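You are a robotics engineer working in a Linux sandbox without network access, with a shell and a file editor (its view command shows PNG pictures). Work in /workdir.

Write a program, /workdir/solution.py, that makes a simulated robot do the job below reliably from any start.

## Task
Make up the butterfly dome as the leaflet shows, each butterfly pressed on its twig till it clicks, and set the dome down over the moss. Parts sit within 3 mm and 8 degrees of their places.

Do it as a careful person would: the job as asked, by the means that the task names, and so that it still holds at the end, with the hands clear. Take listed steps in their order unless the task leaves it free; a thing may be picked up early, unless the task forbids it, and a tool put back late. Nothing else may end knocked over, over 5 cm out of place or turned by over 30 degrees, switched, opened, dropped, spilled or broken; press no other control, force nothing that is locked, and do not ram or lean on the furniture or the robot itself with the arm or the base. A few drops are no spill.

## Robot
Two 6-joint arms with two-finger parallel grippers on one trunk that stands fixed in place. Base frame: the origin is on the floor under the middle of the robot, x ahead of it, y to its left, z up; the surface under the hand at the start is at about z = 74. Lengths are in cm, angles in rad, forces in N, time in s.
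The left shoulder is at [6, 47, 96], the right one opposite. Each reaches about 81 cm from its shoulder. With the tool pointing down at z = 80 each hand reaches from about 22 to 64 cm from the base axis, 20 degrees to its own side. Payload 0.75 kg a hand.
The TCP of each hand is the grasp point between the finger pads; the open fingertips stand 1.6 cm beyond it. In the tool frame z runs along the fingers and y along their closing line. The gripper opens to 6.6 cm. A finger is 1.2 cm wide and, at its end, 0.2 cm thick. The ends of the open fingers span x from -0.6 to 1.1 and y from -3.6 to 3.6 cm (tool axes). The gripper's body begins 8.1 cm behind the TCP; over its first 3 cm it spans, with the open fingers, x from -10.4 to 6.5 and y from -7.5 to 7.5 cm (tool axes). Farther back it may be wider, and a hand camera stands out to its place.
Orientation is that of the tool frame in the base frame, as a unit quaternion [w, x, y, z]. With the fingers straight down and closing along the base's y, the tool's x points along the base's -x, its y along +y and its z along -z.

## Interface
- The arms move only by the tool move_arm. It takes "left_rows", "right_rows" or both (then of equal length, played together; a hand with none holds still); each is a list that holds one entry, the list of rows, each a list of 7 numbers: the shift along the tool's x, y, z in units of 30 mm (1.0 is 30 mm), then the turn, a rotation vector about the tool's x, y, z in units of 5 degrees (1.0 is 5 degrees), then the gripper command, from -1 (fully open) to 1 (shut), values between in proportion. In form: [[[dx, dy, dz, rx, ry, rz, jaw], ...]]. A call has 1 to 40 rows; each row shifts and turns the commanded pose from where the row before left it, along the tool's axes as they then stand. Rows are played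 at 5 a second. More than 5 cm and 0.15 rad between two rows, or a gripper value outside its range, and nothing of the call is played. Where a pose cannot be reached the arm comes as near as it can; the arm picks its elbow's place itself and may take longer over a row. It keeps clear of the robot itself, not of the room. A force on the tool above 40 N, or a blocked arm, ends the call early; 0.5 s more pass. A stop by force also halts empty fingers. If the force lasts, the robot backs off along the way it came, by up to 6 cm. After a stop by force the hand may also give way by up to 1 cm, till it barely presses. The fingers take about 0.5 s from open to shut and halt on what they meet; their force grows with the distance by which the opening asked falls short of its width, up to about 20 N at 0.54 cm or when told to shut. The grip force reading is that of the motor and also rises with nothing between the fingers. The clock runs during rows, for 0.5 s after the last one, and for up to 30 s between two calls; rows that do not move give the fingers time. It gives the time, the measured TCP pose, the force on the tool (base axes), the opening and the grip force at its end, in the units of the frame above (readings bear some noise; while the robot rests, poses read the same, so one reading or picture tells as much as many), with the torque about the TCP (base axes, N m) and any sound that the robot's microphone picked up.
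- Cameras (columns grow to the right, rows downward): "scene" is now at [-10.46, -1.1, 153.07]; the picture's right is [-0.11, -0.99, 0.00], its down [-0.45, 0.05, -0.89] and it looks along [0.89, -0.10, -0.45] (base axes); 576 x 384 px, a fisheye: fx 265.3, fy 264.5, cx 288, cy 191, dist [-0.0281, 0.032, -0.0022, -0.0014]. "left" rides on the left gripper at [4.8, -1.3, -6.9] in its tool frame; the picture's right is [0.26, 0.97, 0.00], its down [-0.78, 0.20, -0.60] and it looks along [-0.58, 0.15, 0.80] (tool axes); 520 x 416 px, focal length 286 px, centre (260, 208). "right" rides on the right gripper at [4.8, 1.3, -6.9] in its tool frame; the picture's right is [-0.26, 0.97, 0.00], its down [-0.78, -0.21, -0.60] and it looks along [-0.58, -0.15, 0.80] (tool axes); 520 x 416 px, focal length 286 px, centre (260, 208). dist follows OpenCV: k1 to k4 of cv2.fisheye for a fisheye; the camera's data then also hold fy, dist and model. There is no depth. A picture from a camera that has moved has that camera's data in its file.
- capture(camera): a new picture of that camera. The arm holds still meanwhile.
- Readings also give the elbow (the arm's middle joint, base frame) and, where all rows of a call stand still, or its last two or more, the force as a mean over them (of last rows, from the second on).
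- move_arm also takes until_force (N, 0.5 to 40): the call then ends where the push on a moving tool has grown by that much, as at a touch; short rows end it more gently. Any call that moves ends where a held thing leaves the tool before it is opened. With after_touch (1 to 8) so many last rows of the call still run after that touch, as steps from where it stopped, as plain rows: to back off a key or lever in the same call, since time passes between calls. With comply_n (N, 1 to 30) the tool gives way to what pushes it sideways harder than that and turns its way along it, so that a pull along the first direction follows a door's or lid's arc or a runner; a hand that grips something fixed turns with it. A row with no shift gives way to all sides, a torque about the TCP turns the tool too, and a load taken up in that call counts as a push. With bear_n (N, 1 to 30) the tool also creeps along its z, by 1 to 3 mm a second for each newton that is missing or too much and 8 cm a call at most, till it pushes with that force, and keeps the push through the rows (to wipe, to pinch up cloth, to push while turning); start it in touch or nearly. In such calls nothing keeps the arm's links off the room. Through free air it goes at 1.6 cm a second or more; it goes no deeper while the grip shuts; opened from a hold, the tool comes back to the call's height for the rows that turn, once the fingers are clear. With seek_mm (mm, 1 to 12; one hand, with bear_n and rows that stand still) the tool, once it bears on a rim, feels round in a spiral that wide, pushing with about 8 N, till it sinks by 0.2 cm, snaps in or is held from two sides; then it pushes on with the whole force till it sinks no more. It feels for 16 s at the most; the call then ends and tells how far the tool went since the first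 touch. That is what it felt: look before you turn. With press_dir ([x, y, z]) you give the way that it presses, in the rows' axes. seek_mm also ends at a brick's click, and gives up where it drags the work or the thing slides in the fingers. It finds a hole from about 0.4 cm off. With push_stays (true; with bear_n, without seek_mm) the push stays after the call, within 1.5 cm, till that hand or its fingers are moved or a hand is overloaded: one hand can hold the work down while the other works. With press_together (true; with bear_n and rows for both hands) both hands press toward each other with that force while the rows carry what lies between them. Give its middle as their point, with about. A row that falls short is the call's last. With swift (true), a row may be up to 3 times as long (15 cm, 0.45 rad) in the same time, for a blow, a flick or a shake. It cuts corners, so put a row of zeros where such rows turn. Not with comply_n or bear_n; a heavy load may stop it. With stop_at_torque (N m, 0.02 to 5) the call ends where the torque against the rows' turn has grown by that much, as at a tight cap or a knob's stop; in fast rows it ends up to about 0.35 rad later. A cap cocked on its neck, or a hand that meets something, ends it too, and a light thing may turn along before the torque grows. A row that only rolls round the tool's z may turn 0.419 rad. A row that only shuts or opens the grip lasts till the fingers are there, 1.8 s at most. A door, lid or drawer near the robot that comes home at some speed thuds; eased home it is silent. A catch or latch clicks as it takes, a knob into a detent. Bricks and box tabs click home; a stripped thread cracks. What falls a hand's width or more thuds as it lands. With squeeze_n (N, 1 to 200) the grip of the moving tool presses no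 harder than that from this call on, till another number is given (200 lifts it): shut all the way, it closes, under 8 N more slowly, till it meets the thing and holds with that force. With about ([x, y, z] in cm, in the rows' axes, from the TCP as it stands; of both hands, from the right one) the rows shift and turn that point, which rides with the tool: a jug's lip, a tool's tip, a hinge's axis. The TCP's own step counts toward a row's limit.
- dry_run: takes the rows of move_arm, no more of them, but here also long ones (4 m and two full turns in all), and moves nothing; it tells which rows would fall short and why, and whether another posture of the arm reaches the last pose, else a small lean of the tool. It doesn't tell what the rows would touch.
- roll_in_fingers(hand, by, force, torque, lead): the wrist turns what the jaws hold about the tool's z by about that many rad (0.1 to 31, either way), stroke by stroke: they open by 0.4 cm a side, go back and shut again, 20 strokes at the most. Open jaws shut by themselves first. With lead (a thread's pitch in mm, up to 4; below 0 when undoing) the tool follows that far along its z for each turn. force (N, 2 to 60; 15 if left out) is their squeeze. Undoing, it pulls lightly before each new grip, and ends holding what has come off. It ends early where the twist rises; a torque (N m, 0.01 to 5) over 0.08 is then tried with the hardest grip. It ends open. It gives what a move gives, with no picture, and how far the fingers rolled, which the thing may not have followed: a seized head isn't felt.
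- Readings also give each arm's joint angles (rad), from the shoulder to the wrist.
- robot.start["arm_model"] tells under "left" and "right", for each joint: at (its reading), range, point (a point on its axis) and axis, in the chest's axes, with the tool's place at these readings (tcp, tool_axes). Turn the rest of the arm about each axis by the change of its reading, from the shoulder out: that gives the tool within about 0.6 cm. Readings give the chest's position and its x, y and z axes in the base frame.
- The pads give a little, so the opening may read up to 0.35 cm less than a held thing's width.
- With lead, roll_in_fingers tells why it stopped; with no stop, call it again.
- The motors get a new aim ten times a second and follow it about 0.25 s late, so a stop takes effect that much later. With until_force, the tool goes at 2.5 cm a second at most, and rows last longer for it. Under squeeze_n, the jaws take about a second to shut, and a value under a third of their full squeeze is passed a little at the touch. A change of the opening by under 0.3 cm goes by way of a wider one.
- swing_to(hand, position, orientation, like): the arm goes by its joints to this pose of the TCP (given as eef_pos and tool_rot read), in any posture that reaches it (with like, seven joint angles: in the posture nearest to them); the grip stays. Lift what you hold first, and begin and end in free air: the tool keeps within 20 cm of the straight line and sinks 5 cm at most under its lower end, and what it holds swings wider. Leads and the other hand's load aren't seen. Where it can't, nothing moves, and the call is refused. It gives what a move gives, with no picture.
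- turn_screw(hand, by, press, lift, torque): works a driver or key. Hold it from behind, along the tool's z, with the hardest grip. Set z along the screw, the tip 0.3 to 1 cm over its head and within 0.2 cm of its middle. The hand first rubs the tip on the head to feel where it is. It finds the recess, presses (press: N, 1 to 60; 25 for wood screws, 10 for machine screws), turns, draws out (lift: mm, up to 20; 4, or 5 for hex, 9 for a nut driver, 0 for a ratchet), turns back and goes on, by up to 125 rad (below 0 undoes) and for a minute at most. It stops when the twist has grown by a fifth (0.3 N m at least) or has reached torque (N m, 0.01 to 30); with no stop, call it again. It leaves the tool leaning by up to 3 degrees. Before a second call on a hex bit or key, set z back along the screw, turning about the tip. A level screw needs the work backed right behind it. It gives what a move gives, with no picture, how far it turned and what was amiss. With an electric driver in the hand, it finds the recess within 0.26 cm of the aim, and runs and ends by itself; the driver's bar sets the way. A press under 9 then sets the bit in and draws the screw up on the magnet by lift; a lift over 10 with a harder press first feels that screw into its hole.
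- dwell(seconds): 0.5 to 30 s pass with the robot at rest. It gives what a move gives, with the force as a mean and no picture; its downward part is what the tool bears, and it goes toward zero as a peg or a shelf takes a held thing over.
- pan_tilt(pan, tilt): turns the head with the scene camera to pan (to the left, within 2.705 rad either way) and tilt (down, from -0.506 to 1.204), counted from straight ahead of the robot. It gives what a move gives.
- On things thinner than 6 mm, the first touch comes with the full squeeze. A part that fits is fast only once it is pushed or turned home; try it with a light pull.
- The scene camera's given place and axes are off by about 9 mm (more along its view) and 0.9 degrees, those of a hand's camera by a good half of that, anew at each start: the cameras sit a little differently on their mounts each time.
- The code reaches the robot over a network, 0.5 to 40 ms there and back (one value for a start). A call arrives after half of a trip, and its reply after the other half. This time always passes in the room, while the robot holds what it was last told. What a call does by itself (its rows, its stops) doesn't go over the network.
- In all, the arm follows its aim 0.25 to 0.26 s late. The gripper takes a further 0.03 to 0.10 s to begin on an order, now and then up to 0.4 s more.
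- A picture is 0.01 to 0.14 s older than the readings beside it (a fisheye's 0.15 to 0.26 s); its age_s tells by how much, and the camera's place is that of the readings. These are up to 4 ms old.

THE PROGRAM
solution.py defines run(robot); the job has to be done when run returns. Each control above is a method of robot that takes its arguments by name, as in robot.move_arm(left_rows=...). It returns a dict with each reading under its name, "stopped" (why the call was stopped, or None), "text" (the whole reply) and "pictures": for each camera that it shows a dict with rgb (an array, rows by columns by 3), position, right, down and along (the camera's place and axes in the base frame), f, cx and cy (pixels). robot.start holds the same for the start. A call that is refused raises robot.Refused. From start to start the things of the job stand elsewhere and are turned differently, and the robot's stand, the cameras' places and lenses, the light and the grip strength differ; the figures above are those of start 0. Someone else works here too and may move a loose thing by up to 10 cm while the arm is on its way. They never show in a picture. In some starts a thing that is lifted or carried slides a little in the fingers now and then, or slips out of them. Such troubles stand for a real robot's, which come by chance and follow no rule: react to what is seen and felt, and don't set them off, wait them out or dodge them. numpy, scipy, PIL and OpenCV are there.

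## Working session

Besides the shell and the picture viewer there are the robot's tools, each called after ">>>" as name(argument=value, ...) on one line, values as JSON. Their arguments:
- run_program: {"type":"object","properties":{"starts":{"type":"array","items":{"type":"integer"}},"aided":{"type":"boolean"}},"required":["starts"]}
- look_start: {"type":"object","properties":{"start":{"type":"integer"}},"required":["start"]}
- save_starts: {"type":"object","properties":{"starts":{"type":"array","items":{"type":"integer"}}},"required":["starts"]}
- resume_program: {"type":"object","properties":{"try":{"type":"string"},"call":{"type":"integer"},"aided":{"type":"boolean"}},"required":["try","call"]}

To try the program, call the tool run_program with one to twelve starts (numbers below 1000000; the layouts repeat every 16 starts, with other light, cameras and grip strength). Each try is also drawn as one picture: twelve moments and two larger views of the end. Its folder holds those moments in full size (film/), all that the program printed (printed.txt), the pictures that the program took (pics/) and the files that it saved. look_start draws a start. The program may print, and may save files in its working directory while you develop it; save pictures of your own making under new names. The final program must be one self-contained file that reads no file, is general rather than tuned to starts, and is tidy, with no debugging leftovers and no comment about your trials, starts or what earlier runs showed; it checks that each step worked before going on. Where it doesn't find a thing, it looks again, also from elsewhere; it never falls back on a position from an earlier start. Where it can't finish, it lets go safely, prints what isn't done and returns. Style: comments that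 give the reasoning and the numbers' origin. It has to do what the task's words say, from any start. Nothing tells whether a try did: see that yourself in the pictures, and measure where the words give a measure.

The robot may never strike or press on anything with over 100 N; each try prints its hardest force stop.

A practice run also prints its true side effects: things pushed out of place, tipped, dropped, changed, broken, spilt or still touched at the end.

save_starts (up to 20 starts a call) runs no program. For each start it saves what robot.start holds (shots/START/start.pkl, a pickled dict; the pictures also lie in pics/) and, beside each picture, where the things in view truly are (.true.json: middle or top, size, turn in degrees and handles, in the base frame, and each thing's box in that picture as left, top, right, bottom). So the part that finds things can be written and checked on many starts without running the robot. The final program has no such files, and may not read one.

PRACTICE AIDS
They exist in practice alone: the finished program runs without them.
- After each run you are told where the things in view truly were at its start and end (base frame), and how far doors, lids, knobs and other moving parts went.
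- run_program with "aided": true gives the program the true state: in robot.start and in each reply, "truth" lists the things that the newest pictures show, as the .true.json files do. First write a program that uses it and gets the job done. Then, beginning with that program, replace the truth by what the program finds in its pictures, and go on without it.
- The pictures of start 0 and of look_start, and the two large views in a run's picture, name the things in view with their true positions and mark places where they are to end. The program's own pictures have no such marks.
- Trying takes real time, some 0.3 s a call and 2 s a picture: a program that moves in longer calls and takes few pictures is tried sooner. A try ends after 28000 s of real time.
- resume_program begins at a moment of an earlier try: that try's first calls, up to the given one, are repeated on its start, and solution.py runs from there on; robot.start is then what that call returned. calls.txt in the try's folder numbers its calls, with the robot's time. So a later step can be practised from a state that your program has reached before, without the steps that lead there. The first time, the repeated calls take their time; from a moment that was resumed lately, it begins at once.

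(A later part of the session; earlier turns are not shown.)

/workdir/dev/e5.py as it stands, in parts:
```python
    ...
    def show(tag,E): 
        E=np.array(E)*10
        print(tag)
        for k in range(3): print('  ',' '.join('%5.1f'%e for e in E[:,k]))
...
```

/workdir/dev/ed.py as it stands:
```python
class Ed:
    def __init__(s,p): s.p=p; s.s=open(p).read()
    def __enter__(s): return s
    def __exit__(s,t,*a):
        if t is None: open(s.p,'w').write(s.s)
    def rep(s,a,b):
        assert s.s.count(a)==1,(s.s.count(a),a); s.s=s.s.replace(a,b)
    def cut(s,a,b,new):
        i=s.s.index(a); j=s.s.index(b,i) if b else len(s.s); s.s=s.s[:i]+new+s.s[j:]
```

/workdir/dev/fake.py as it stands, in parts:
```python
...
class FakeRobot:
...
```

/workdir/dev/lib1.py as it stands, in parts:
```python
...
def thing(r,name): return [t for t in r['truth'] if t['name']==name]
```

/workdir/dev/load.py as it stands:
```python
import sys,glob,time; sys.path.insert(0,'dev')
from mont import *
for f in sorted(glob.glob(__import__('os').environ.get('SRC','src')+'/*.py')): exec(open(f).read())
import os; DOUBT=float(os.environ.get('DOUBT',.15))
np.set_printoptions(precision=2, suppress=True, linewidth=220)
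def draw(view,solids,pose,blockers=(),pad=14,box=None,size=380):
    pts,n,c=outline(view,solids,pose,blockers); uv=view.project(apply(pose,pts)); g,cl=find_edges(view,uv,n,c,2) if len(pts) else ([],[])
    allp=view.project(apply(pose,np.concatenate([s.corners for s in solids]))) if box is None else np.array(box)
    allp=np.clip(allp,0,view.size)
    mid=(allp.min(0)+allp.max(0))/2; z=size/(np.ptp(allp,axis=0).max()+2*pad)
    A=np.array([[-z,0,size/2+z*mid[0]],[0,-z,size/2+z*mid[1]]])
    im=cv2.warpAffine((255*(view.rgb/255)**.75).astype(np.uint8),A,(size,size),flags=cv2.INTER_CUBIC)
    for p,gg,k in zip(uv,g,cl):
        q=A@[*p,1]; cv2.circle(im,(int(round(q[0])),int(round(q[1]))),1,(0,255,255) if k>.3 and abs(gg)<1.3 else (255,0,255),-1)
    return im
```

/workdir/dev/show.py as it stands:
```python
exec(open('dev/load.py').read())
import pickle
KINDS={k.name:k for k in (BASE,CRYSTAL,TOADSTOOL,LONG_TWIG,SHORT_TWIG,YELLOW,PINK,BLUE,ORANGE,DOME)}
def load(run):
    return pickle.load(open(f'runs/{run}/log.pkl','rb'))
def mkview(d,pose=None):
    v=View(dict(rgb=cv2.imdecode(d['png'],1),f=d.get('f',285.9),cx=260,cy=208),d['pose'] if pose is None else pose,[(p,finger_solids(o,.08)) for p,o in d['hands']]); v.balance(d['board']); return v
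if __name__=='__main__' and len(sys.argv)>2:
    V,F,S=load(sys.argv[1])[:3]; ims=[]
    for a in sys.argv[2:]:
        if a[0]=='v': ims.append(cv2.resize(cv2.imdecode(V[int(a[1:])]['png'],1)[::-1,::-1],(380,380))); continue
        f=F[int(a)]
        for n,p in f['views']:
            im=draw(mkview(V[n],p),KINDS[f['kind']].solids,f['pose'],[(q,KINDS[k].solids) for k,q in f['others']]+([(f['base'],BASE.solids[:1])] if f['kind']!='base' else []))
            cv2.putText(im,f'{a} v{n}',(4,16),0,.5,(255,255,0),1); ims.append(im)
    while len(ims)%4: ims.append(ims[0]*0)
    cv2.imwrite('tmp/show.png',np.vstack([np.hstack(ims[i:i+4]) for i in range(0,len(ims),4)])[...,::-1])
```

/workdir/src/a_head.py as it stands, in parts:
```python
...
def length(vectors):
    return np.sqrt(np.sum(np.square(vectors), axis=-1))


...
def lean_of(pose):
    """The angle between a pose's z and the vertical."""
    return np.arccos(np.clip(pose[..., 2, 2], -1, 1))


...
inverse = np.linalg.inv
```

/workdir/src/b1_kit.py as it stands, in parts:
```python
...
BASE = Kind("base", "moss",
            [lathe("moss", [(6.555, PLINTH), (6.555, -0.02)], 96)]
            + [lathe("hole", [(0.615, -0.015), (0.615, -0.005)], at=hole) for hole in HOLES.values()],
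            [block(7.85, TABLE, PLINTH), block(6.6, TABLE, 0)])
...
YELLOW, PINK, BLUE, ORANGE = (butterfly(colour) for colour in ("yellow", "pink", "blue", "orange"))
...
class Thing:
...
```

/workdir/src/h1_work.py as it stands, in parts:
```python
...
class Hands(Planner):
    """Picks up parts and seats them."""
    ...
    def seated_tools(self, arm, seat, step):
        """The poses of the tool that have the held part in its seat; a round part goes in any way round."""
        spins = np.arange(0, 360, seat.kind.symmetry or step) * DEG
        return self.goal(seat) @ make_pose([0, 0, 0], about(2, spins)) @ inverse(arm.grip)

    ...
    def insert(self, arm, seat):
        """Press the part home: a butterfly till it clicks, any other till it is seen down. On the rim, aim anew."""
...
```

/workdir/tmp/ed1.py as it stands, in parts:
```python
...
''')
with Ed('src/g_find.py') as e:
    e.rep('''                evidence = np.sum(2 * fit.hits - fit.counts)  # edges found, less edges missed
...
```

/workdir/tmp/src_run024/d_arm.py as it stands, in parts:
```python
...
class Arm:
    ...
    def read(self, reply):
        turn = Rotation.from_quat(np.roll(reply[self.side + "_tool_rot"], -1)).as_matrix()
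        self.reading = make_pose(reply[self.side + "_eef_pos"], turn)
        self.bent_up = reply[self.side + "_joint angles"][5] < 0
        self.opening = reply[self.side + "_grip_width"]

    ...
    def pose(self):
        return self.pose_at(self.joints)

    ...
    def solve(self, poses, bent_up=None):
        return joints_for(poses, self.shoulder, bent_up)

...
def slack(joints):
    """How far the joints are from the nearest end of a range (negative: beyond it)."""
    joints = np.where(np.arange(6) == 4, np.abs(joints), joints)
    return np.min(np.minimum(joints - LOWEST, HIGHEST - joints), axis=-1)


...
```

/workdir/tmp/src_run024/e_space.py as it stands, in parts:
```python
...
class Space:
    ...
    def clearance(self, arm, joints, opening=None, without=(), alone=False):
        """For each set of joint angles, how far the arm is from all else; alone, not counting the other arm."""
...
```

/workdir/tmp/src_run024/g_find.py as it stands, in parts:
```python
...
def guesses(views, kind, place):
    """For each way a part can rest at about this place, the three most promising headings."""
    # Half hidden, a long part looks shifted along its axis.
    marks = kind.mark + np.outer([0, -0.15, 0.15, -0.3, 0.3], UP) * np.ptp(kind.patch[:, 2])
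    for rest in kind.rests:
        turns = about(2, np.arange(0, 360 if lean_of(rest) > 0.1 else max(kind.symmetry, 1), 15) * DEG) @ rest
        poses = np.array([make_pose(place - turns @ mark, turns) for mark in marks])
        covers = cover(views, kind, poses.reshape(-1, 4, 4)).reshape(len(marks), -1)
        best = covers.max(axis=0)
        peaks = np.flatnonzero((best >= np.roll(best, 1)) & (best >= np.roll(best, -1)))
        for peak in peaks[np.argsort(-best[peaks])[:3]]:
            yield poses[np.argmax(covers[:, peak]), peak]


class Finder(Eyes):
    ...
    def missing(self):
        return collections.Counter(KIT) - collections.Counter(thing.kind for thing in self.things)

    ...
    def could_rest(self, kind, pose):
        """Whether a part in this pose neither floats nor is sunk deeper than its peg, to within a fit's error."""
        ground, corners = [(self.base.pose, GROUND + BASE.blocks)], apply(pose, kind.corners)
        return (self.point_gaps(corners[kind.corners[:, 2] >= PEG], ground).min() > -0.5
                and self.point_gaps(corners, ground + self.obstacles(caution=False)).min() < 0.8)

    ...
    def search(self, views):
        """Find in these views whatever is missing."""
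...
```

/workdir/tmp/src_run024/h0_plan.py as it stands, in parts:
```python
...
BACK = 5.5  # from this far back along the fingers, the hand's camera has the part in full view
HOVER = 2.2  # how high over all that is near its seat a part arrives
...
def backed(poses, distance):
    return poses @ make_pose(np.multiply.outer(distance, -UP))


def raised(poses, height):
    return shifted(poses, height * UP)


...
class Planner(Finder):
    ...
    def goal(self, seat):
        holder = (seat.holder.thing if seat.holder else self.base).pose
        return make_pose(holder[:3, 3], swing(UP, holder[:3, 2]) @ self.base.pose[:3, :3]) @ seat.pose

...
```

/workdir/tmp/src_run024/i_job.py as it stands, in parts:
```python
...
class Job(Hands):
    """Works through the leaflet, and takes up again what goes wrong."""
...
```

View /workdir/tmp/show.png

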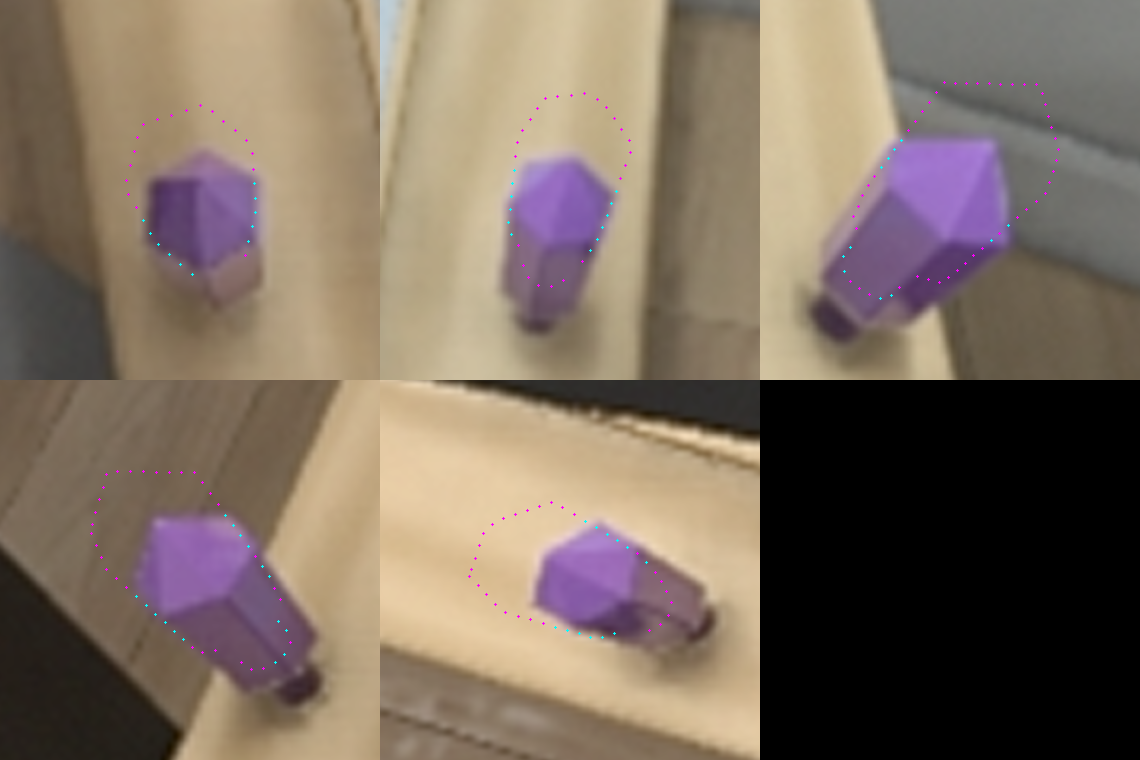

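```bash
cd /workdir && export OMP_NUM_THREADS=1 && python3 - <<'EOF'
import sys; sys.path.insert(0,'dev')
from ed import Ed
with Ed('src/g_find.py') as e:
    e.rep("""            yield poses[np.argmax(covers[:, peak]), peak]
""","""            yield from poses[sorted({0, np.argmax(covers[:, peak])}), peak]
""")
EOF
python3 dev/search.py 022_start11; sed -n 725,756p runs/024_start66/trace.txt | cut -c1-230
```

```text
022_start11 missing [] [14] 26s
   do 2 0/0 0 | cr 1 0/0 -1 | to 1 0/0 0 | to 1 0/0 0 | lo 1 0/0 0 | sh 1 0/0 0 | sh 2 0/0 0 | lo 0 0/0 0 | ye 4 0/0 -0 | pi 3 0/0 -0 | bl 2 0/0 -0 | or 5 0/0 -0
900 PLAN blue butterfly on the rear left twig from [ 44.4  -16.25  77.61] 0.67 right [ 44.56 -16.44  78.36] tilt 25 head 32 blue but 0.2s
900 GRASP call 486
911   travel left [ 33.3   35.35 111.77] tilt -3 head -23 miss [0.09 0.01 0.03] q [-0.4  -0.15  1.55  0.    1.8   0.  ] call 488
918   travel right [ 42.61 -17.67  83.35] tilt 25 head 32 miss [-0.08 -0.1  -0.07] q [ 0.7   0.37  1.95 -0.15  0.4   0.27] call 489
918   snap 125 right eye [ 37.18 -20.    87.31]
918   fit 198 blue butterfly [0.89] [196] [ 44.53 -16.39  76.29] lean 0.4 yaw -0 moved [ 0.11 -0.14  0.02] 
920     glide r to [ 43.44 -17.41  80.77] miss(r,t,z mm) [0.5 0.5 0.9] F [-5.9, -3.2, 2.4] w 5.1 call 491
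922     glide r to [ 43.97 -17.06  79.41] miss(r,t,z mm) [ 1.3 -0.1  1.2] F [-3.7, -2.2, 4.0] w 5.1 call 492
923     glide r to [ 44.39 -16.78  78.32] miss(r,t,z mm) [ 0.4 -0.2  0.7] F [-3.4, -2.9, 3.8] w 5.1 call 493
924     glide r to [ 44.67 -16.6   77.59] miss(r,t,z mm) [-0.2  0.3 -0.1] F [-4.9, -4.6, 3.1] w 5.1 call 494
926     jaw 0 -> 4.11 4.6 call 495
928     jaw 0 -> 4.01 25.1 call 496
928 LIFT call 496
929     glide r to [ 44.53 -16.39  76.89] miss(r,t,z mm) [-1.6 -0.4 -2.8] F [0.3, 1.2, -6.9] w 4.01 call 497
931     glide r to [ 44.53 -16.39  77.79] miss(r,t,z mm) [-2.6 -0.8 -3.8] F [5.4, 5.6, -6.9] w 4.01 call 498
933     glide r to [ 44.53 -16.39  79.29] miss(r,t,z mm) [-0.9  1.4 -1.6] F [0.2, 0.3, -8.3] w 4.01 call 499
933   snap 126 right eye [ 39.45 -18.73  85.26]
933   fit 199 blue butterfly [0.8] [295] [ 44.44 -16.32  79.23] lean 1.4 yaw -2 moved [0.05 0.03 0.12] 
933 BRING call 500
933 FAILED the blue butterfly can't be put there as it is held
933 LIFT call 500
934     glide r to [ 44.44 -16.32  79.83] miss(r,t,z mm) [ 0.   0.2 -1.2] F [1.5, 0.3, -7.5] w 4.01 call 501
936     glide r to [ 44.44 -16.32  80.73] miss(r,t,z mm) [0.4 0.4 0.1] F [0.6, 1.7, -6.1] w 4.01 call 502
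937     glide r to [ 44.44 -16.32  82.23] miss(r,t,z mm) [-0.1  0.5 -0.3] F [1.8, 1.9, -6.8] w 4.01 call 503
937   snap 127 right eye [ 39.43 -18.73  88.25]
937   fit 200 blue butterfly [0.81] [297] [ 44.4  -16.29  82.24] lean 1.7 yaw -2 moved [-0.02 -0.    0.02] 
937 BRING call 504
937 FAILED the blue butterfly can't be put there as it is held
937 LIFT call 504
938     glide r to [ 44.4  -16.29  82.84] miss(r,t,z mm) [-0.3 -0.  -0.7] F [0.4, 1.6, -6.9] w 4.01 call 505
940     glide r to [ 44.4  -16.29  83.74] miss(r,t,z mm) [-0.7 -0.3 -0.4] F [0.8, 0.9, -6.1] w 4.0 call 506
942     glide r to [ 44.4  -16.29  85.24] miss(r,t,z mm) [ 0.5 -0.2 -0.5] F [1.1, 0.1, -5.6] w 4.0 call 507
```

```bash
cd /workdir && export OMP_NUM_THREADS=1 && grep " cal " runs/024_start66/trace.txt | tail -4 | cut -c1-250; cat dev/fake.py | head -30; cat > tmp/t1.py <<'EOF'
import sys; sys.argv=sys.argv[:1]
__name__='x'
exec(open('dev/search.py').read())
V,F=load('024_start66')[:2]
f=F[199]
b=Job(FakeRobot(0)); b.base=Thing(BASE,f['base']); b.things=[Thing(KINDS[k],p) for k,p in f['others']]
arm=b.arms[1]
tool=V[126]['hands'][0][0]
arm.errors[:6]=arm.solve(tool)-V[126]['motors']
th=Thing(BLUE,f['pose']); b.things.append(th); arm.load=th; arm.grip=inverse(tool)@th.pose; arm.width=4.1
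seat=b.seats[9]; seat.holder.thing=min(b.things,key=lambda t:length(t.pose[:3,3]-b.goal(seat.holder)[:3,3]))
print(np.degrees(lean_of(seat.holder.thing.pose)))
tools=b.seated_tools(arm,seat,5); lift=seat.clear+HOVER
stages = np.stack([tools, backed(tools, 2), backed(tools, BACK), raised(tools, lift / 2), raised(tools, lift)])
joints = arm.solve(stages, arm.solve(tools)[:, 4] < 0); print(joints[:,0].round(2), slack(joints).ravel())
print([b.clearance(arm,s,5.1,[th],alone=True) for s in joints])
EOF
python3 tmp/t1.py
```

```text
142   cal ['base', 'fingers'] [-0.21 -0.17 -0.42  1.44  2.48 -1.   -0.14  0.14  0.05] [-1.27 -0.28  0.95  0.18  0.04 -0.1 ] [48.94 -1.34 77.5 ] lean 0.0 yaw -0 0.5s
150   cal ['base', 'fingers'] [-0.17 -0.13 -0.41  1.45  2.43 -0.93 -0.08  0.16  0.06] [-1.27 -0.28  0.95  0.18  0.02 -0.05] [48.93 -1.34 77.5 ] lean 0.0 yaw -0 0.5s
164   cal ['base', 'fingers'] [-1.05  0.13  0.01  2.9   0.65 -3.64  0.64  0.07 -0.28] [ 0.14  0.09 -0.15 -0.19 -0.02  0.05] [48.96 -1.36 77.5 ] lean 0.0 yaw -0 0.6s
171   cal ['base', 'fingers'] [-1.05  0.15  0.01  2.9   0.66 -3.63  0.65  0.08 -0.28] [ 0.14  0.09 -0.15 -0.19 -0.02  0.08] [48.95 -1.35 77.5 ] lean 0.0 yaw -0 0.5s
import pickle
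class FakeRobot:
    class Refused(Exception): pass
    def __init__(s,n=0): s.start=pickle.load(open(f'shots/{n}/start.pkl','rb'))
0.09939989343630964
[[ 0.85  1.03  0.58 -0.12  1.12  0.25]
 [ 0.85  0.96  0.66 -0.12  1.11  0.25]
 [ 0.86  0.86  0.75 -0.12  1.12  0.26]
 [ 0.85  1.03  0.53 -0.12  1.17  0.24]
 [ 0.85  1.03  0.47 -0.11  1.23  0.24]] [ 0.08  0.16  0.25  0.03 -0.03]
[array([1.6]), array([2.25]), array([4.]), array([2.02]), array([3.2])]
```

```bash
cd /workdir && for r in runs/024_* runs/022_* ; do echo "$r: $(awk '/PLAN crystal/{p=1} /PLAN toad/{p=0} p&&/jaw 0 ->/{printf "w%s ", $5} p&&/fit [0-9]+ crystal/{for(i=1;i<=NF;i++) if($i=="yaw"){printf "%s ", $(i+1); break}} /CHECK crystal/{printf "| %s", $NF} /CHECK stopover/&&p{printf "|| "}' $r/trace.txt)"; done
```

```text
runs/024_start65: 7 w1.55 w1.5 8 -61 -60 -57 -53 -53 -52 -53 -53 -55 -53 -58 | -59
runs/024_start66: 39 w1.58 w1.49 41 61 60 61 60 | 60
runs/024_start67: -2 w1.54 w1.46 -1 -0 1 -0 -0 | -1
runs/024_start68: 28 w1.53 w1.4 27 -121 -120 -121 -121 -121 -119 -120 -121 -119 -119 -119 -118 -122 -118 -119 -118 -118 -121 | -122
runs/024_start70: 25 w1.51 w1.45 24 -0 -2 -2 -2 -0 -3 -3 -2 -2 -3 0 | 0
runs/024_start71: 150 w1.77 w1.68 153 150 || 149 w1.81 w1.72 150 -61 -79 -79 -79 -79 -79 -79 -79 -60 -78 -78 -78 -78 -79 -78 -79 -61 -70 -68 -78 -66 -72 -67 -70 -63 | -64w1.17 w1.08 w1.13 w1.11 w1.15 w1.09 w1.18 w1.08 w3.91 w3.87 w3.99 w3.91 w3.98 w3.9 w4.0 w3.94 w2.77 w2.73 
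runs/024_start72: 62 w1.54 w1.44 61 -0 0 -0 1 | 0
runs/024_start75: 18 w1.55 w1.45 16 -121 -121 -120 -118 | -118
runs/024_start76: 23 w1.5 w1.46 24 -1 -1 -1 -1 | -1
runs/024_start77: 4 w1.44 w1.39 4 59 58 59 59 58 58 59 59 59 58 61 | 61
runs/024_start78: 9 w1.55 w1.43 10 -119 -119 -118 -119 | -120
runs/024_start79: 28 w1.52 w1.47 28 61 || 60 w1.72 w1.65 60 61 61 61 61 62 61 62 60 62 61 61 | 60
runs/022_start11: 20 w1.51 w1.44 20 -123 -122 -122 -120 | -121
runs/022_start12: 22 w1.53 w1.43 23 0 0 1 0 | -0
runs/022_start13: 0 w1.5 w1.43 -0 59 59 60 61 | 61
runs/022_start18: 44 w1.54 w1.44 45 60 61 60 59 | 59
runs/022_start20: 39 w1.46 w1.4 38 -120 -119 -120 -118 | -119
runs/022_start21: 2 w1.52 w1.44 3 0 0 1 -0 | -1
runs/022_start22: 29 w1.55 w1.44 29 -2 -3 -2 -3 | -2
runs/022_start25: 35 w1.5 w1.41 34 -120 -119 -120 -120 | -121
runs/022_start26: 38 w1.51 w1.43 37 -61 -61 -61 -60 -57 -61 | -62
runs/022_start35: -4 w1.51 w1.47 -4 0 -0 -1 0 1 1 | 1
runs/022_start39: 157 w1.76 w1.69 155 92 || 91 w1.82 w1.72 92 -59 -58 -58 -57 | -59w1.13 w1.09 w1.13 w1.07 w1.16 w1.06 w1.17 w1.09 w3.9 w3.83 w4.0 w3.93 w3.97 w3.91 w4.03 w3.94 w2.78 w2.72 
runs/022_start47: 30 w1.49 w1.5 29 59 || 56 w1.7 w1.65 56 61 62 62 64 62 62 75 75 61 66 62 | 61
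```

```bash
cd /workdir && ls runs/024_start71; cat runs/024_start71/printed.txt | head; awk '/PLAN crystal/{p=1} /PLAN toad/{p=0} p' runs/024_start71/trace.txt | grep -v "glide\|nudge\|snap\|base" | cut -c1-170 | head -60
```

```text
calls.txt
film
film.png
log.pkl
pics
printed.txt
solution.py
trace.txt
Trouble: the yellow butterfly isn't where it was.
166 PLAN crystal in the rear hole from [25.33 12.02 74.79] 0.00 right [25.08 12.22 75.55] tilt 41 head 127 stopover 6.3s
244 PLAN crystal in the rear hole from [25.33 12.02 74.79] 0.00 left [25.42 11.84 75.15] tilt -37 head -53 stopover 6.4s
343 PLAN crystal in the rear hole from [25.33 12.02 74.79] 0.02 left [25.28 11.98 75.4 ] tilt -13 head -53 stopover 6.0s
343 GRASP call 166
352   travel right [ 33.27 -35.63 111.94] tilt -3 head 23 miss [ 0.03 -0.02 -0.  ] q [ 0.4  -0.15  1.55  0.    1.8   0.  ] call 167
358   travel left [25.61 10.54 81.23] tilt -13 head -53 miss [-0.02 -0.11  0.07] q [-1.11  0.59  1.59  0.06  1.21 -0.23] call 168
358   fit 47 crystal [0.92] [133] [26.94  9.76 74.77] lean 88.8 yaw 150 moved [-0.03 -0.12  0.02] 
365     jaw 0 -> 1.77 4.1 call 174
367     jaw 0 -> 1.68 28.4 call 175
367 LIFT call 175
372   fit 48 crystal [0.73] [139] [27.    9.6  77.69] lean 88.6 yaw 153 moved [ 0.02  0.   -0.05] 
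372 BRING call 179
379   travel left [44.54 29.11 80.18] tilt -14 head -62 miss [0.12 0.02 0.2 ] q [-0.51  0.61  1.59  0.15  1.15  0.51] call 180
379 SET_DOWN call 180
384 PRESS call 184
389 RELEASE call 188
391     jaw 2.8 -> 2.8 0.0 call 190
396   fit 49 crystal [0.94 0.  ] [129   0] [45.93 26.93 75.62] lean 85.8 yaw 150 moved [-0.08  0.02  0.03] 
396 CHECK stopover True [ 0.04 -0.11 -0.03] lean 1.3 yaw -1
399   travel right [ 42.01 -26.62 111.11] tilt 12 head 40 miss [-0.08 -0.06  0.04] q [ 0.5   0.07  1.34  0.04  1.53 -0.19] call 196
399   fit 50 dome [0.76] [55] [ 52.14 -20.71  75.07] lean 0.2 yaw 4 moved [0.01 0.04 0.  ] 
399 PLAN crystal in the rear hole from [44.55 29.25 75.81] 0.38 left [43.92 30.3  76.14] tilt -42 head 121 crystal  0.2s
399 GRASP call 197
402   travel right [ 33.27 -35.63 111.94] tilt -3 head 23 miss [ 0.08  0.03 -0.09] q [ 0.4  -0.15  1.55  0.    1.8   0.  ] call 198
415   travel left [41.82 33.72 80.61] tilt -42 head 121 miss [-0.05  0.04  0.1 ] q [-0.08  0.34  2.35 -1.62  0.57 -0.69] call 200
415   fit 51 crystal [0.98] [122] [45.93 26.76 75.64] lean 86.0 yaw 149 moved [ 0.   -0.17  0.02] 
423     jaw 0 -> 1.81 3.5 call 206
424     jaw 0 -> 1.72 27.4 call 207
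424 LIFT call 207
429   fit 52 crystal [0.93] [132] [45.85 26.65 78.49] lean 87.2 yaw 150 moved [0.11 0.03 0.03] 
429 BRING call 211
442   travel left [49.64 -0.15 83.93] tilt 45 head -90 miss [0.16 0.06 0.02] q [-0.65  0.9   1.09 -0.87  0.82  1.43] call 213
442 INSERT call 213
442 POST_WATCHER call 213
452   travel right [38.23 -3.06 88.64] tilt 33 head 17 miss [-0.12  0.14  0.17] q [ 1.08  0.52  1.54 -0.6   0.75  1.16] call 215
452   fit 56 crystal [0.75 0.39] [130  54] [49.86 -1.   79.61] lean 5.2 yaw -61 moved [ 0.03 -0.2   0.01] 
452   fit 57 crystal [0.87 0.55] [160  53] [49.83 -0.93 79.64] lean 4.5 yaw -79 moved [-0.   -0.7   0.61] 
452   fit 58 crystal [0.87 0.53] [161  53] [49.84 -0.94 79.64] lean 4.5 yaw -79 moved [0.   0.42 0.61] 
452   fit 59 crystal [0.87 0.55] [162  53] [49.84 -0.93 79.64] lean 4.5 yaw -79 moved [ 0.01 -0.99  0.04] 
452   fit 60 crystal [0.86 0.57] [160  53] [49.83 -0.93 79.64] lean 4.4 yaw -79 moved [ 0.01  0.44 -0.51] 
452   fit 61 crystal [0.85 0.57] [161  53] [49.84 -0.94 79.64] lean 4.5 yaw -79 moved [ 0.01 -0.7  -0.52] 
452   fit 62 crystal [0.86 0.55] [160  53] [49.83 -0.93 79.64] lean 4.5 yaw -79 moved [ 0.01  0.69 -0.16] 
452   fit 63 crystal [0.86 0.55] [160  53] [49.84 -0.93 79.64] lean 4.4 yaw -79 moved [ 0.01 -0.14  0.05] 
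452   WATCH offset [ 0.28 -0.14  3.35] lean 4.4
457   fit 67 crystal [0.68 0.47] [133  51] [49.67 -0.94 78.4 ] lean 1.5 yaw -60 moved [ 0.03 -0.05 -0.02] 
457   fit 68 crystal [0.83 0.53] [163  51] [49.64 -0.89 78.42] lean 0.8 yaw -78 moved [ 0.01 -0.6   0.53] 
457   fit 69 crystal [0.81 0.55] [161  51] [49.64 -0.89 78.42] lean 0.8 yaw -78 moved [0.01 0.53 0.61] 
457   fit 70 crystal [0.83 0.55] [161  51] [49.65 -0.88 78.42] lean 0.8 yaw -78 moved [ 0.01 -0.84 -0.02] 
457   fit 71 crystal [0.82 0.51] [162  51] [49.64 -0.89 78.42] lean 0.8 yaw -78 moved [-0.01  0.61 -0.51] 
457   fit 72 crystal [0.83 0.57] [163  51] [49.64 -0.88 78.43] lean 0.7 yaw -79 moved [-0.   -0.51 -0.6 ] 
457   fit 73 crystal [0.82 0.55] [161  51] [49.65 -0.89 78.42] lean 0.9 yaw -78 moved [-0.    0.83 -0.18] 
457   fit 74 crystal [0.83 0.55] [163  51] [49.64 -0.88 78.42] lean 0.7 yaw -79 moved [0.   0.01 0.01] 
457   WATCH offset [ 0.09 -0.09  2.14] lean 0.7
459 PRESS call 224
471   fit 78 crystal [0.6  0.48] [104  31] [49.37 -0.76 76.14] lean 3.7 yaw -61 moved [-0.19  0.19 -0.09] 
471   fit 79 crystal [0.77 0.38] [91 29] [49.59 -1.41 76.18] lean 5.7 yaw -70 moved [ 0.04 -1.07  0.46] 
471   fit 80 crystal [0.74 0.24] [88 29] [49.59 -1.59 76.17] lean 7.7 yaw -68 moved [ 0.04 -0.12  0.55] 
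471   fit 81 crystal [0.86 0.58] [103  31] [49.59 -0.82 76.17] lean 1.9 yaw -78 moved [ 0.03 -0.72 -0.09] 
471   fit 82 crystal [0.79 0.25] [85 32] [49.59 -1.59 76.2 ] lean 8.0 yaw -66 moved [ 0.01 -0.03 -0.55] 
471   fit 83 crystal [0.8  0.34] [95 29] [49.58 -1.35 76.18] lean 5.2 yaw -72 moved [ 0.02 -0.92 -0.66] 
```

```bash
cd /workdir && grep "PLAN\|FAILED\|FORGET\|SEARCH\|CHECK" runs/024_start71/trace.txt | cut -c1-170 | head -24; grep "PLAN crystal" runs/022_start39/trace.txt runs/021_start7/trace.txt runs/*start3/trace.txt runs/*start35/trace.txt runs/*start67/trace.txt runs/*start77/trace.txt runs/*start79/trace.txt| cut -c1-190; cat dev/plans.py
```

```text
110 SEARCH [0, 1, 2, 3, 4, 5, 6, 7, 8, 9, 10, 11, 12, 13, 14, 15] missing [] 17s
166 PLAN crystal in the rear hole from [25.33 12.02 74.79] 0.00 right [25.08 12.22 75.55] tilt 41 head 127 stopover 6.3s
166 PLAN toadstool in the middle hole from [60.07 11.91 77.28] 0.80 left [60.03 11.92 77.64] tilt 30 head -1 toadstoo 0.4s
166 PLAN toadstool in the middle hole from [27.82 14.53 78.52] 0.80 right [27.8  14.48 78.88] tilt 30 head 73 toadstoo 0.6s
237 CHECK toadstool in the middle hole True [ 0.04  0.01 -0.05] lean 0.4 yaw -51
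244 PLAN crystal in the rear hole from [25.33 12.02 74.79] 0.00 left [25.42 11.84 75.15] tilt -37 head -53 stopover 6.4s
244 PLAN toadstool in the front hole from [27.82 14.53 78.52] 0.80 right [27.8  14.48 78.88] tilt 30 head 73 toadstoo 0.9s
337 CHECK toadstool in the front hole True [ 0.02 -0.03 -0.02] lean 0.7 yaw -25
343 PLAN crystal in the rear hole from [25.33 12.02 74.79] 0.02 left [25.28 11.98 75.4 ] tilt -13 head -53 stopover 6.0s
396 CHECK stopover True [ 0.04 -0.11 -0.03] lean 1.3 yaw -1
399 PLAN crystal in the rear hole from [44.55 29.25 75.81] 0.38 left [43.92 30.3  76.14] tilt -42 head 121 crystal  0.2s
479 CHECK crystal in the rear hole True [ 0.02  0.01 -0.06] lean 0.6 yaw -64
488 PLAN long twig in the rear right hole from [45.72 15.18 79.56] 1.01 left [45.75 15.17 81.44] tilt 25 head -39 long twi 1.2s
488 PLAN long twig in the rear right hole from [33.74 15.01 79.6 ] 1.04 right [33.7  14.9  81.47] tilt 35 head 62 long twi 1.3s
565 CHECK long twig in the rear right hole True [ 0.01  0.03 -0.09] lean 0.1 yaw -7
572 PLAN short twig in the front right hole from [39.7  15.07 77.87] 0.80 left [39.71 15.02 80.35] tilt 30 head 87 short tw 1.0s
572 PLAN short twig in the front right hole from [51.73 15.3  77.79] 0.79 left [51.77 15.34 80.27] tilt 30 head -120 short tw 0.8s
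658 CHECK short twig in the front right hole True [-0.01  0.03 -0.06] lean 0.3 yaw -104
668 PLAN long twig in the rear left hole from [45.72 15.18 79.56] 1.05 left [45.75 15.17 81.44] tilt 25 head -39 long twi 1.1s
739 CHECK long twig in the rear left hole True [ 0.09 -0.05 -0.1 ] lean 0.3 yaw -1
744 PLAN short twig in the front left hole from [51.73 15.3  77.79] 0.87 left [51.7  15.32 80.27] tilt 30 head -30 short tw 0.7s
804 CHECK short twig in the front left hole True [ 0.03 -0.05 -0.09] lean 0.3 yaw -19
810 PLAN yellow butterfly on the front left twig from [ 32.66 -15.75  78.06] 0.06 right [ 32.31 -15.95  79.44] tilt -19 head 94 stopover 4.9s
828 FAILED the yellow butterfly isn't where it was
runs/022_start39/trace.txt:166 PLAN crystal in the rear hole from [25.27 11.98 74.74] 0.00 right [24.75 12.33 75.51] tilt 19 head 127 stopover 3.7s
runs/022_start39/trace.txt:246 PLAN crystal in the rear hole from [25.27 11.98 74.74] 0.01 left [25.15 12.14 75.48] tilt 4 head -53 stopover 3.4s
runs/022_start39/trace.txt:333 PLAN crystal in the rear hole from [25.27 11.98 74.74] 0.01 left [25.15 12.14 75.48] tilt 4 head -53 stopover 3.7s
runs/022_start39/trace.txt:385 PLAN crystal in the rear hole from [30.91 28.04 75.87] 0.41 left [31.48 29.13 76.19] tilt -42 head 62 crystal  0.1s
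runs/021_start7/trace.txt:128 PLAN crystal in the rear hole from [25.38 11.99 74.86] 0.00 right [24.89 12.31 75.64] tilt 22 head 127 stopover 3.2s
runs/021_start7/trace.txt:198 PLAN crystal in the rear hole from [25.38 11.99 74.86] 0.02 left [25.28 12.13 75.6 ] tilt 2 head -53 stopover 3.1s
runs/021_start7/trace.txt:279 PLAN crystal in the rear hole from [25.38 11.99 74.86] 0.02 left [25.28 12.13 75.6 ] tilt 2 head -53 stopover 3.0s
runs/021_start7/trace.txt:332 PLAN crystal in the rear hole from [31.4  27.8  75.84] 0.35 left [31.97 28.88 76.19] tilt -41 head 62 crystal  0.1s
runs/021_start3/trace.txt:124 PLAN crystal in the rear hole from [37.26  2.33 77.46] 0.89 right [37.24  2.29 78.74] tilt 30 head 57 crystal  0.1s
runs/022_start35/trace.txt:169 PLAN crystal in the rear hole from [37.18  2.38 77.82] 0.89 right [37.16  2.34 79.11] tilt 30 head 53 crystal  0.2s
runs/024_start67/trace.txt:171 PLAN crystal in the rear hole from [37.27  2.4  77.86] 0.90 right [37.25  2.36 79.14] tilt 30 head 58 crystal  0.3s
runs/024_start77/trace.txt:169 PLAN crystal in the rear hole from [55.29 16.14 77.8 ] 0.81 left [55.28 16.11 79.08] tilt 25 head -113 crystal  0.2s
runs/024_start79/trace.txt:160 PLAN crystal in the rear hole from [61.83 19.58 77.88] 0.08 left [61.78 19.6  79.16] tilt 30 head -32 stopover 3.8s
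runs/024_start79/trace.txt:220 PLAN crystal in the rear hole from [46.56  5.86 77.92] 0.28 right [46.25  5.68 79.12] tilt 53 head 31 crystal  0.2s
import sys; args=sys.argv[1:]; sys.argv=sys.argv[:1]
exec(open('dev/show.py').read()); from fake import *
sys.path.insert(0,'tmp'); from truth import truth
BX={0:(49.5,3.5),4:(49.5,3.5),5:(49.5,3.5),1:(54.5,-1.5),2:(49.5,-1.5),10:(49.5,-1.5),12:(49.5,-1.5),14:(49.5,-1.5),3:(49.5,-6.5),6:(44.5,3.5),9:(44.5,3.5),7:(44.5,-1.5),13:(44.5,-1.5),8:(39.5,-1.5),11:(49.5,-11.5),15:(59.5,-1.5)}
def world(n,cls=None):
    b=(cls or Hands)(FakeRobot(n)); b.base=Thing(BASE,make_pose([*BX[n],77.45]))
    add=lambda k,x,y,z:b.things.append(Thing(k,b.base.pose@make_pose([x,y,z])))
    for k,x in ((LONG_TWIG,-10.5),(SHORT_TWIG,-4.5),(LONG_TWIG,1.5),(SHORT_TWIG,7.5)): add(k,x,16,-2.25)
    for k,x,y in ((YELLOW,-11.9,-15),(ORANGE,-11.9,-23.5),(BLUE,-4.4,-15),(PINK,-4.4,-23.5)): add(k,x,y,-1.35)
    add(DOME,7.3,-20,-2.4)
    for t in truth(n):
        if t['name'] in('toadstool','crystal point'):
            k=KINDS[t['name'].split()[0]]; R=about(2,(t['yaw']+90)*DEG)@about(1,t['tilt']*DEG)@about(2,30*DEG*(k is CRYSTAL and t['tilt']>0)); b.things.append(Thing(k,make_pose(t['centre']-R@(k.corners.min(0)+k.corners.max(0))/2,R)))
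    return b
if __name__=='__main__':
  for n in map(int,args or range(16)):
    b=world(n); seats=leaflet(); out=[]
    for seat in seats:
        t0=time.time(); c=[b.plan(t,seat) for t in b.things if t.kind is seat.kind and t not in [s.thing for s in seats]]
        if not c: out.append('?'); continue
        m=max(c,key=lambda x:x.merit); thing=m.thing
        d=lambda m:'%.2f %s%.0f'%(m.merit,m.arm.side[0],np.degrees(np.arctan2(-m.hold[2,0],-m.hold[2,2])))+(lambda r:'' if r>.08 else '!%.0f'%(100*r))(slack(m.arm.solve(m.thing.pose@m.hold)))
        out.append(seat.kind.name[:2]+' '+d(m))
        if m.seat is not seat:
            thing.pose=b.goal(m.seat); out[-1]+=' VIA %s lean %.0f %s (%.0fs)'%(m.seat.pose[:2,3].round(),np.degrees(lean_of(thing.pose)),d(b.plan(thing,seat)),time.time()-t0)
        thing.pose=b.goal(seat); seat.thing=thing
    print(n,' | '.join(out),flush=True)
```

```bash
cd /workdir && export OMP_NUM_THREADS=1 && cat > dev/search2.py <<'EOF'
# offline search on any log: prints, per thing, the best upright and the best tumbled evidence
import sys; runs=sys.argv[1:]; sys.argv=sys.argv[:1]
exec(open('dev/show.py').read()); from fake import *
for run in runs:
    L=load(run); V,F=L[:2]; b=Hands(FakeRobot(0)); b.base=Thing(BASE,F[0]['base'])
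    views=[mkview(V[i]) for i in range(16)]; f0=b.fit; rec=b.recognise; ev={}; out=[]; t0=time.time()
    def f(views,kind,guess,*a,**k):
        r=f0(views,kind,guess,*a,**k); key=lean_of(guess)<.1
        if b.could_rest(kind,r.pose) and (key or lean_of(r.pose)>.3): ev[key]=max(ev.get(key,(-999,0)),(r.evidence,r.share))
        return r
    def r(*a):
        ev.clear(); t=rec(*a)
        if t: out.append('%s %.0f %s/%s'%(t.kind.name[:2],np.degrees(lean_of(t.pose)),*('%d(%.2f)'%ev[k] if k in ev else '-' for k in (True,False))))
        return t
    b.fit,b.recognise=f,r; b.search(views)
    print(run,'missing',[k.name for k in b.missing()],'%.0fs'%(time.time()-t0),' | '.join(out),flush=True)
EOF
(python3 dev/search2.py 024_start{71,65,66,67,68,70} > tmp/s1.txt 2>&1 &  python3 dev/search2.py 024_start{72,75,76,77,78,79} > tmp/s2.txt 2>&1; wait); cat tmp/s1.txt tmp/s2.txt
```

```text
024_start71 missing [] 28s do 0 276(0.93)/- | cr 87 -54(0.36)/223(0.90) | to 0 171(0.85)/134(0.76) | to 0 111(0.88)/- | lo 0 283(0.87)/- | sh 0 169(0.82)/-175(0.26) | sh 0 150(0.86)/-117(0.24) | lo 0 312(0.86)/-301(0.21) | ye 0 317(0.91)/68(0.58) | pi 0 325(0.85)/19(0.53) | bl 0 399(0.91)/44(0.55) | or 0 238(0.98)/26(0.56)
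024_start65 missing [] 29s do 0 117(0.66)/- | cr 0 192(0.95)/- | to 0 211(0.89)/110(0.70) | to 0 148(0.85)/- | lo 0 225(0.91)/-75(0.41) | sh 0 151(0.78)/-235(0.23) | sh 0 123(0.79)/-45(0.41) | lo 0 293(0.90)/-403(0.09) | ye 0 293(0.90)/-18(0.47) | pi 0 314(0.86)/9(0.51) | bl 0 403(0.89)/-23(0.48) | or 0 275(0.97)/45(0.58)
024_start66 missing [] 30s do 0 349(0.90)/- | cr 0 194(0.89)/- | to 0 184(0.87)/55(0.59) | to 0 90(0.92)/50(0.73) | lo 0 300(0.89)/- | sh 0 143(0.83)/-113(0.30) | sh 0 154(0.85)/-139(0.28) | lo 0 282(0.87)/-82(0.38) | ye 0 336(0.92)/-31(0.46) | pi 0 318(0.85)/92(0.61) | bl 0 400(0.91)/-56(0.44) | or 0 238(0.98)/43(0.61)
024_start67 missing [] 32s do 0 288(0.89)/- | cr 0 165(0.84)/- | to 77 -/229(0.88) | to 0 116(0.89)/- | lo 0 223(0.93)/-95(0.34) | sh 0 168(0.81)/-229(0.20) | sh 0 162(0.84)/-112(0.30) | lo 0 306(0.88)/-304(0.18) | ye 0 329(0.94)/135(0.68) | pi 0 311(0.88)/22(0.53) | bl 0 408(0.91)/-49(0.45) | or 0 212(0.96)/12(0.53)
024_start68 missing [] 36s do 0 265(0.87)/- | cr 0 112(0.84)/- | to 0 115(0.85)/- | to 0 133(0.95)/- | lo 0 348(0.90)/-65(0.43) | sh 0 197(0.86)/-208(0.25) | sh 0 183(0.89)/-99(0.31) | lo 0 268(0.89)/-79(0.38) | ye 0 362(0.93)/30(0.53) | pi 0 279(0.81)/-11(0.48) | bl 0 369(0.89)/-77(0.40) | or 0 222(0.96)/25(0.57)
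024_start70 missing [] 34s do 0 235(0.87)/- | cr 0 188(0.94)/- | to 0 162(0.78)/-49(0.43) | to 0 161(0.82)/110(0.71) | lo 0 209(0.84)/-146(0.27) | sh 0 112(0.74)/-111(0.33) | sh 0 112(0.77)/-178(0.20) | lo 0 254(0.88)/-302(0.19) | ye 0 322(0.90)/-7(0.49) | pi 0 269(0.80)/41(0.55) | bl 0 343(0.88)/-72(0.42) | or 0 204(0.94)/24(0.56)
024_start72 missing [] 27s do 0 337(0.92)/- | cr 0 198(0.92)/- | to 0 199(0.86)/- | to 0 154(0.82)/98(0.71) | sh 0 184(0.84)/-244(0.21) | lo 0 247(0.83)/-220(0.27) | sh 0 152(0.85)/-155(0.24) | lo 0 300(0.88)/- | ye 0 282(0.92)/6(0.51) | pi 0 272(0.85)/-29(0.45) | bl 0 395(0.88)/42(0.54) | or 0 241(0.96)/22(0.55)
024_start75 missing [] 23s do 0 312(0.90)/- | cr 0 49(0.67)/- | to 0 189(0.86)/- | to 0 218(0.84)/- | lo 0 288(0.90)/-261(0.27) | sh 0 225(0.88)/-80(0.36) | sh 0 204(0.85)/-251(0.19) | lo 0 162(0.75)/-439(0.15) | ye 0 356(0.93)/-27(0.46) | pi 0 262(0.87)/3(0.51) | bl 0 385(0.91)/-51(0.44) | or 0 240(0.97)/12(0.53)
024_start76 missing [] 31s do 0 184(0.87)/- | cr 0 157(0.81)/- | to 0 171(0.84)/- | to 0 122(0.84)/60(0.66) | to 0 92(0.80)/58(0.65) | lo 0 232(0.87)/85(0.65) | sh 0 141(0.79)/-161(0.29) | sh 0 137(0.80)/-108(0.29) | lo 0 255(0.85)/-93(0.36) | ye 0 215(0.90)/73(0.63) | pi 0 312(0.85)/160(0.68) | bl 0 403(0.92)/-4(0.50) | or 0 219(0.95)/36(0.59)
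024_start77 missing [] 32s do 0 181(0.87)/- | cr 0 217(0.99)/38(0.58) | to 0 187(0.86)/- | to 0 135(0.92)/95(0.77) | to 104 -/87(0.78) | lo 0 169(0.84)/-111(0.24) | sh 0 131(0.77)/-207(0.19) | sh 0 138(0.80)/-48(0.35) | lo 0 325(0.88)/-447(0.09) | ye 0 337(0.92)/-1(0.50) | pi 0 309(0.84)/4(0.51) | bl 0 368(0.89)/-36(0.46) | or 0 227(0.97)/22(0.56)
024_start78 missing [] 36s do 0 251(0.91)/- | cr 0 168(0.94)/- | to 0 139(0.85)/- | to 0 104(0.88)/47(0.62) | lo 0 200(0.85)/-115(0.34) | sh 0 147(0.80)/-110(0.33) | sh 0 121(0.80)/-54(0.38) | lo 0 269(0.85)/-415(0.08) | ye 0 251(0.91)/-2(0.50) | pi 0 301(0.83)/38(0.55) | bl 0 411(0.94)/138(0.64) | or 0 225(0.96)/50(0.62)
024_start79 missing [] 33s do 0 247(0.83)/- | cr 0 160(0.84)/- | to 0 122(0.80)/- | to 0 96(0.87)/- | lo 0 316(0.86)/- | sh 0 166(0.82)/-84(0.35) | sh 0 159(0.80)/-192(0.24) | lo 0 324(0.88)/-108(0.34) | ye 0 384(0.88)/-29(0.47) | pi 0 278(0.84)/21(0.53) | bl 0 385(0.88)/-66(0.42) | or 0 217(0.96)/19(0.55)
```

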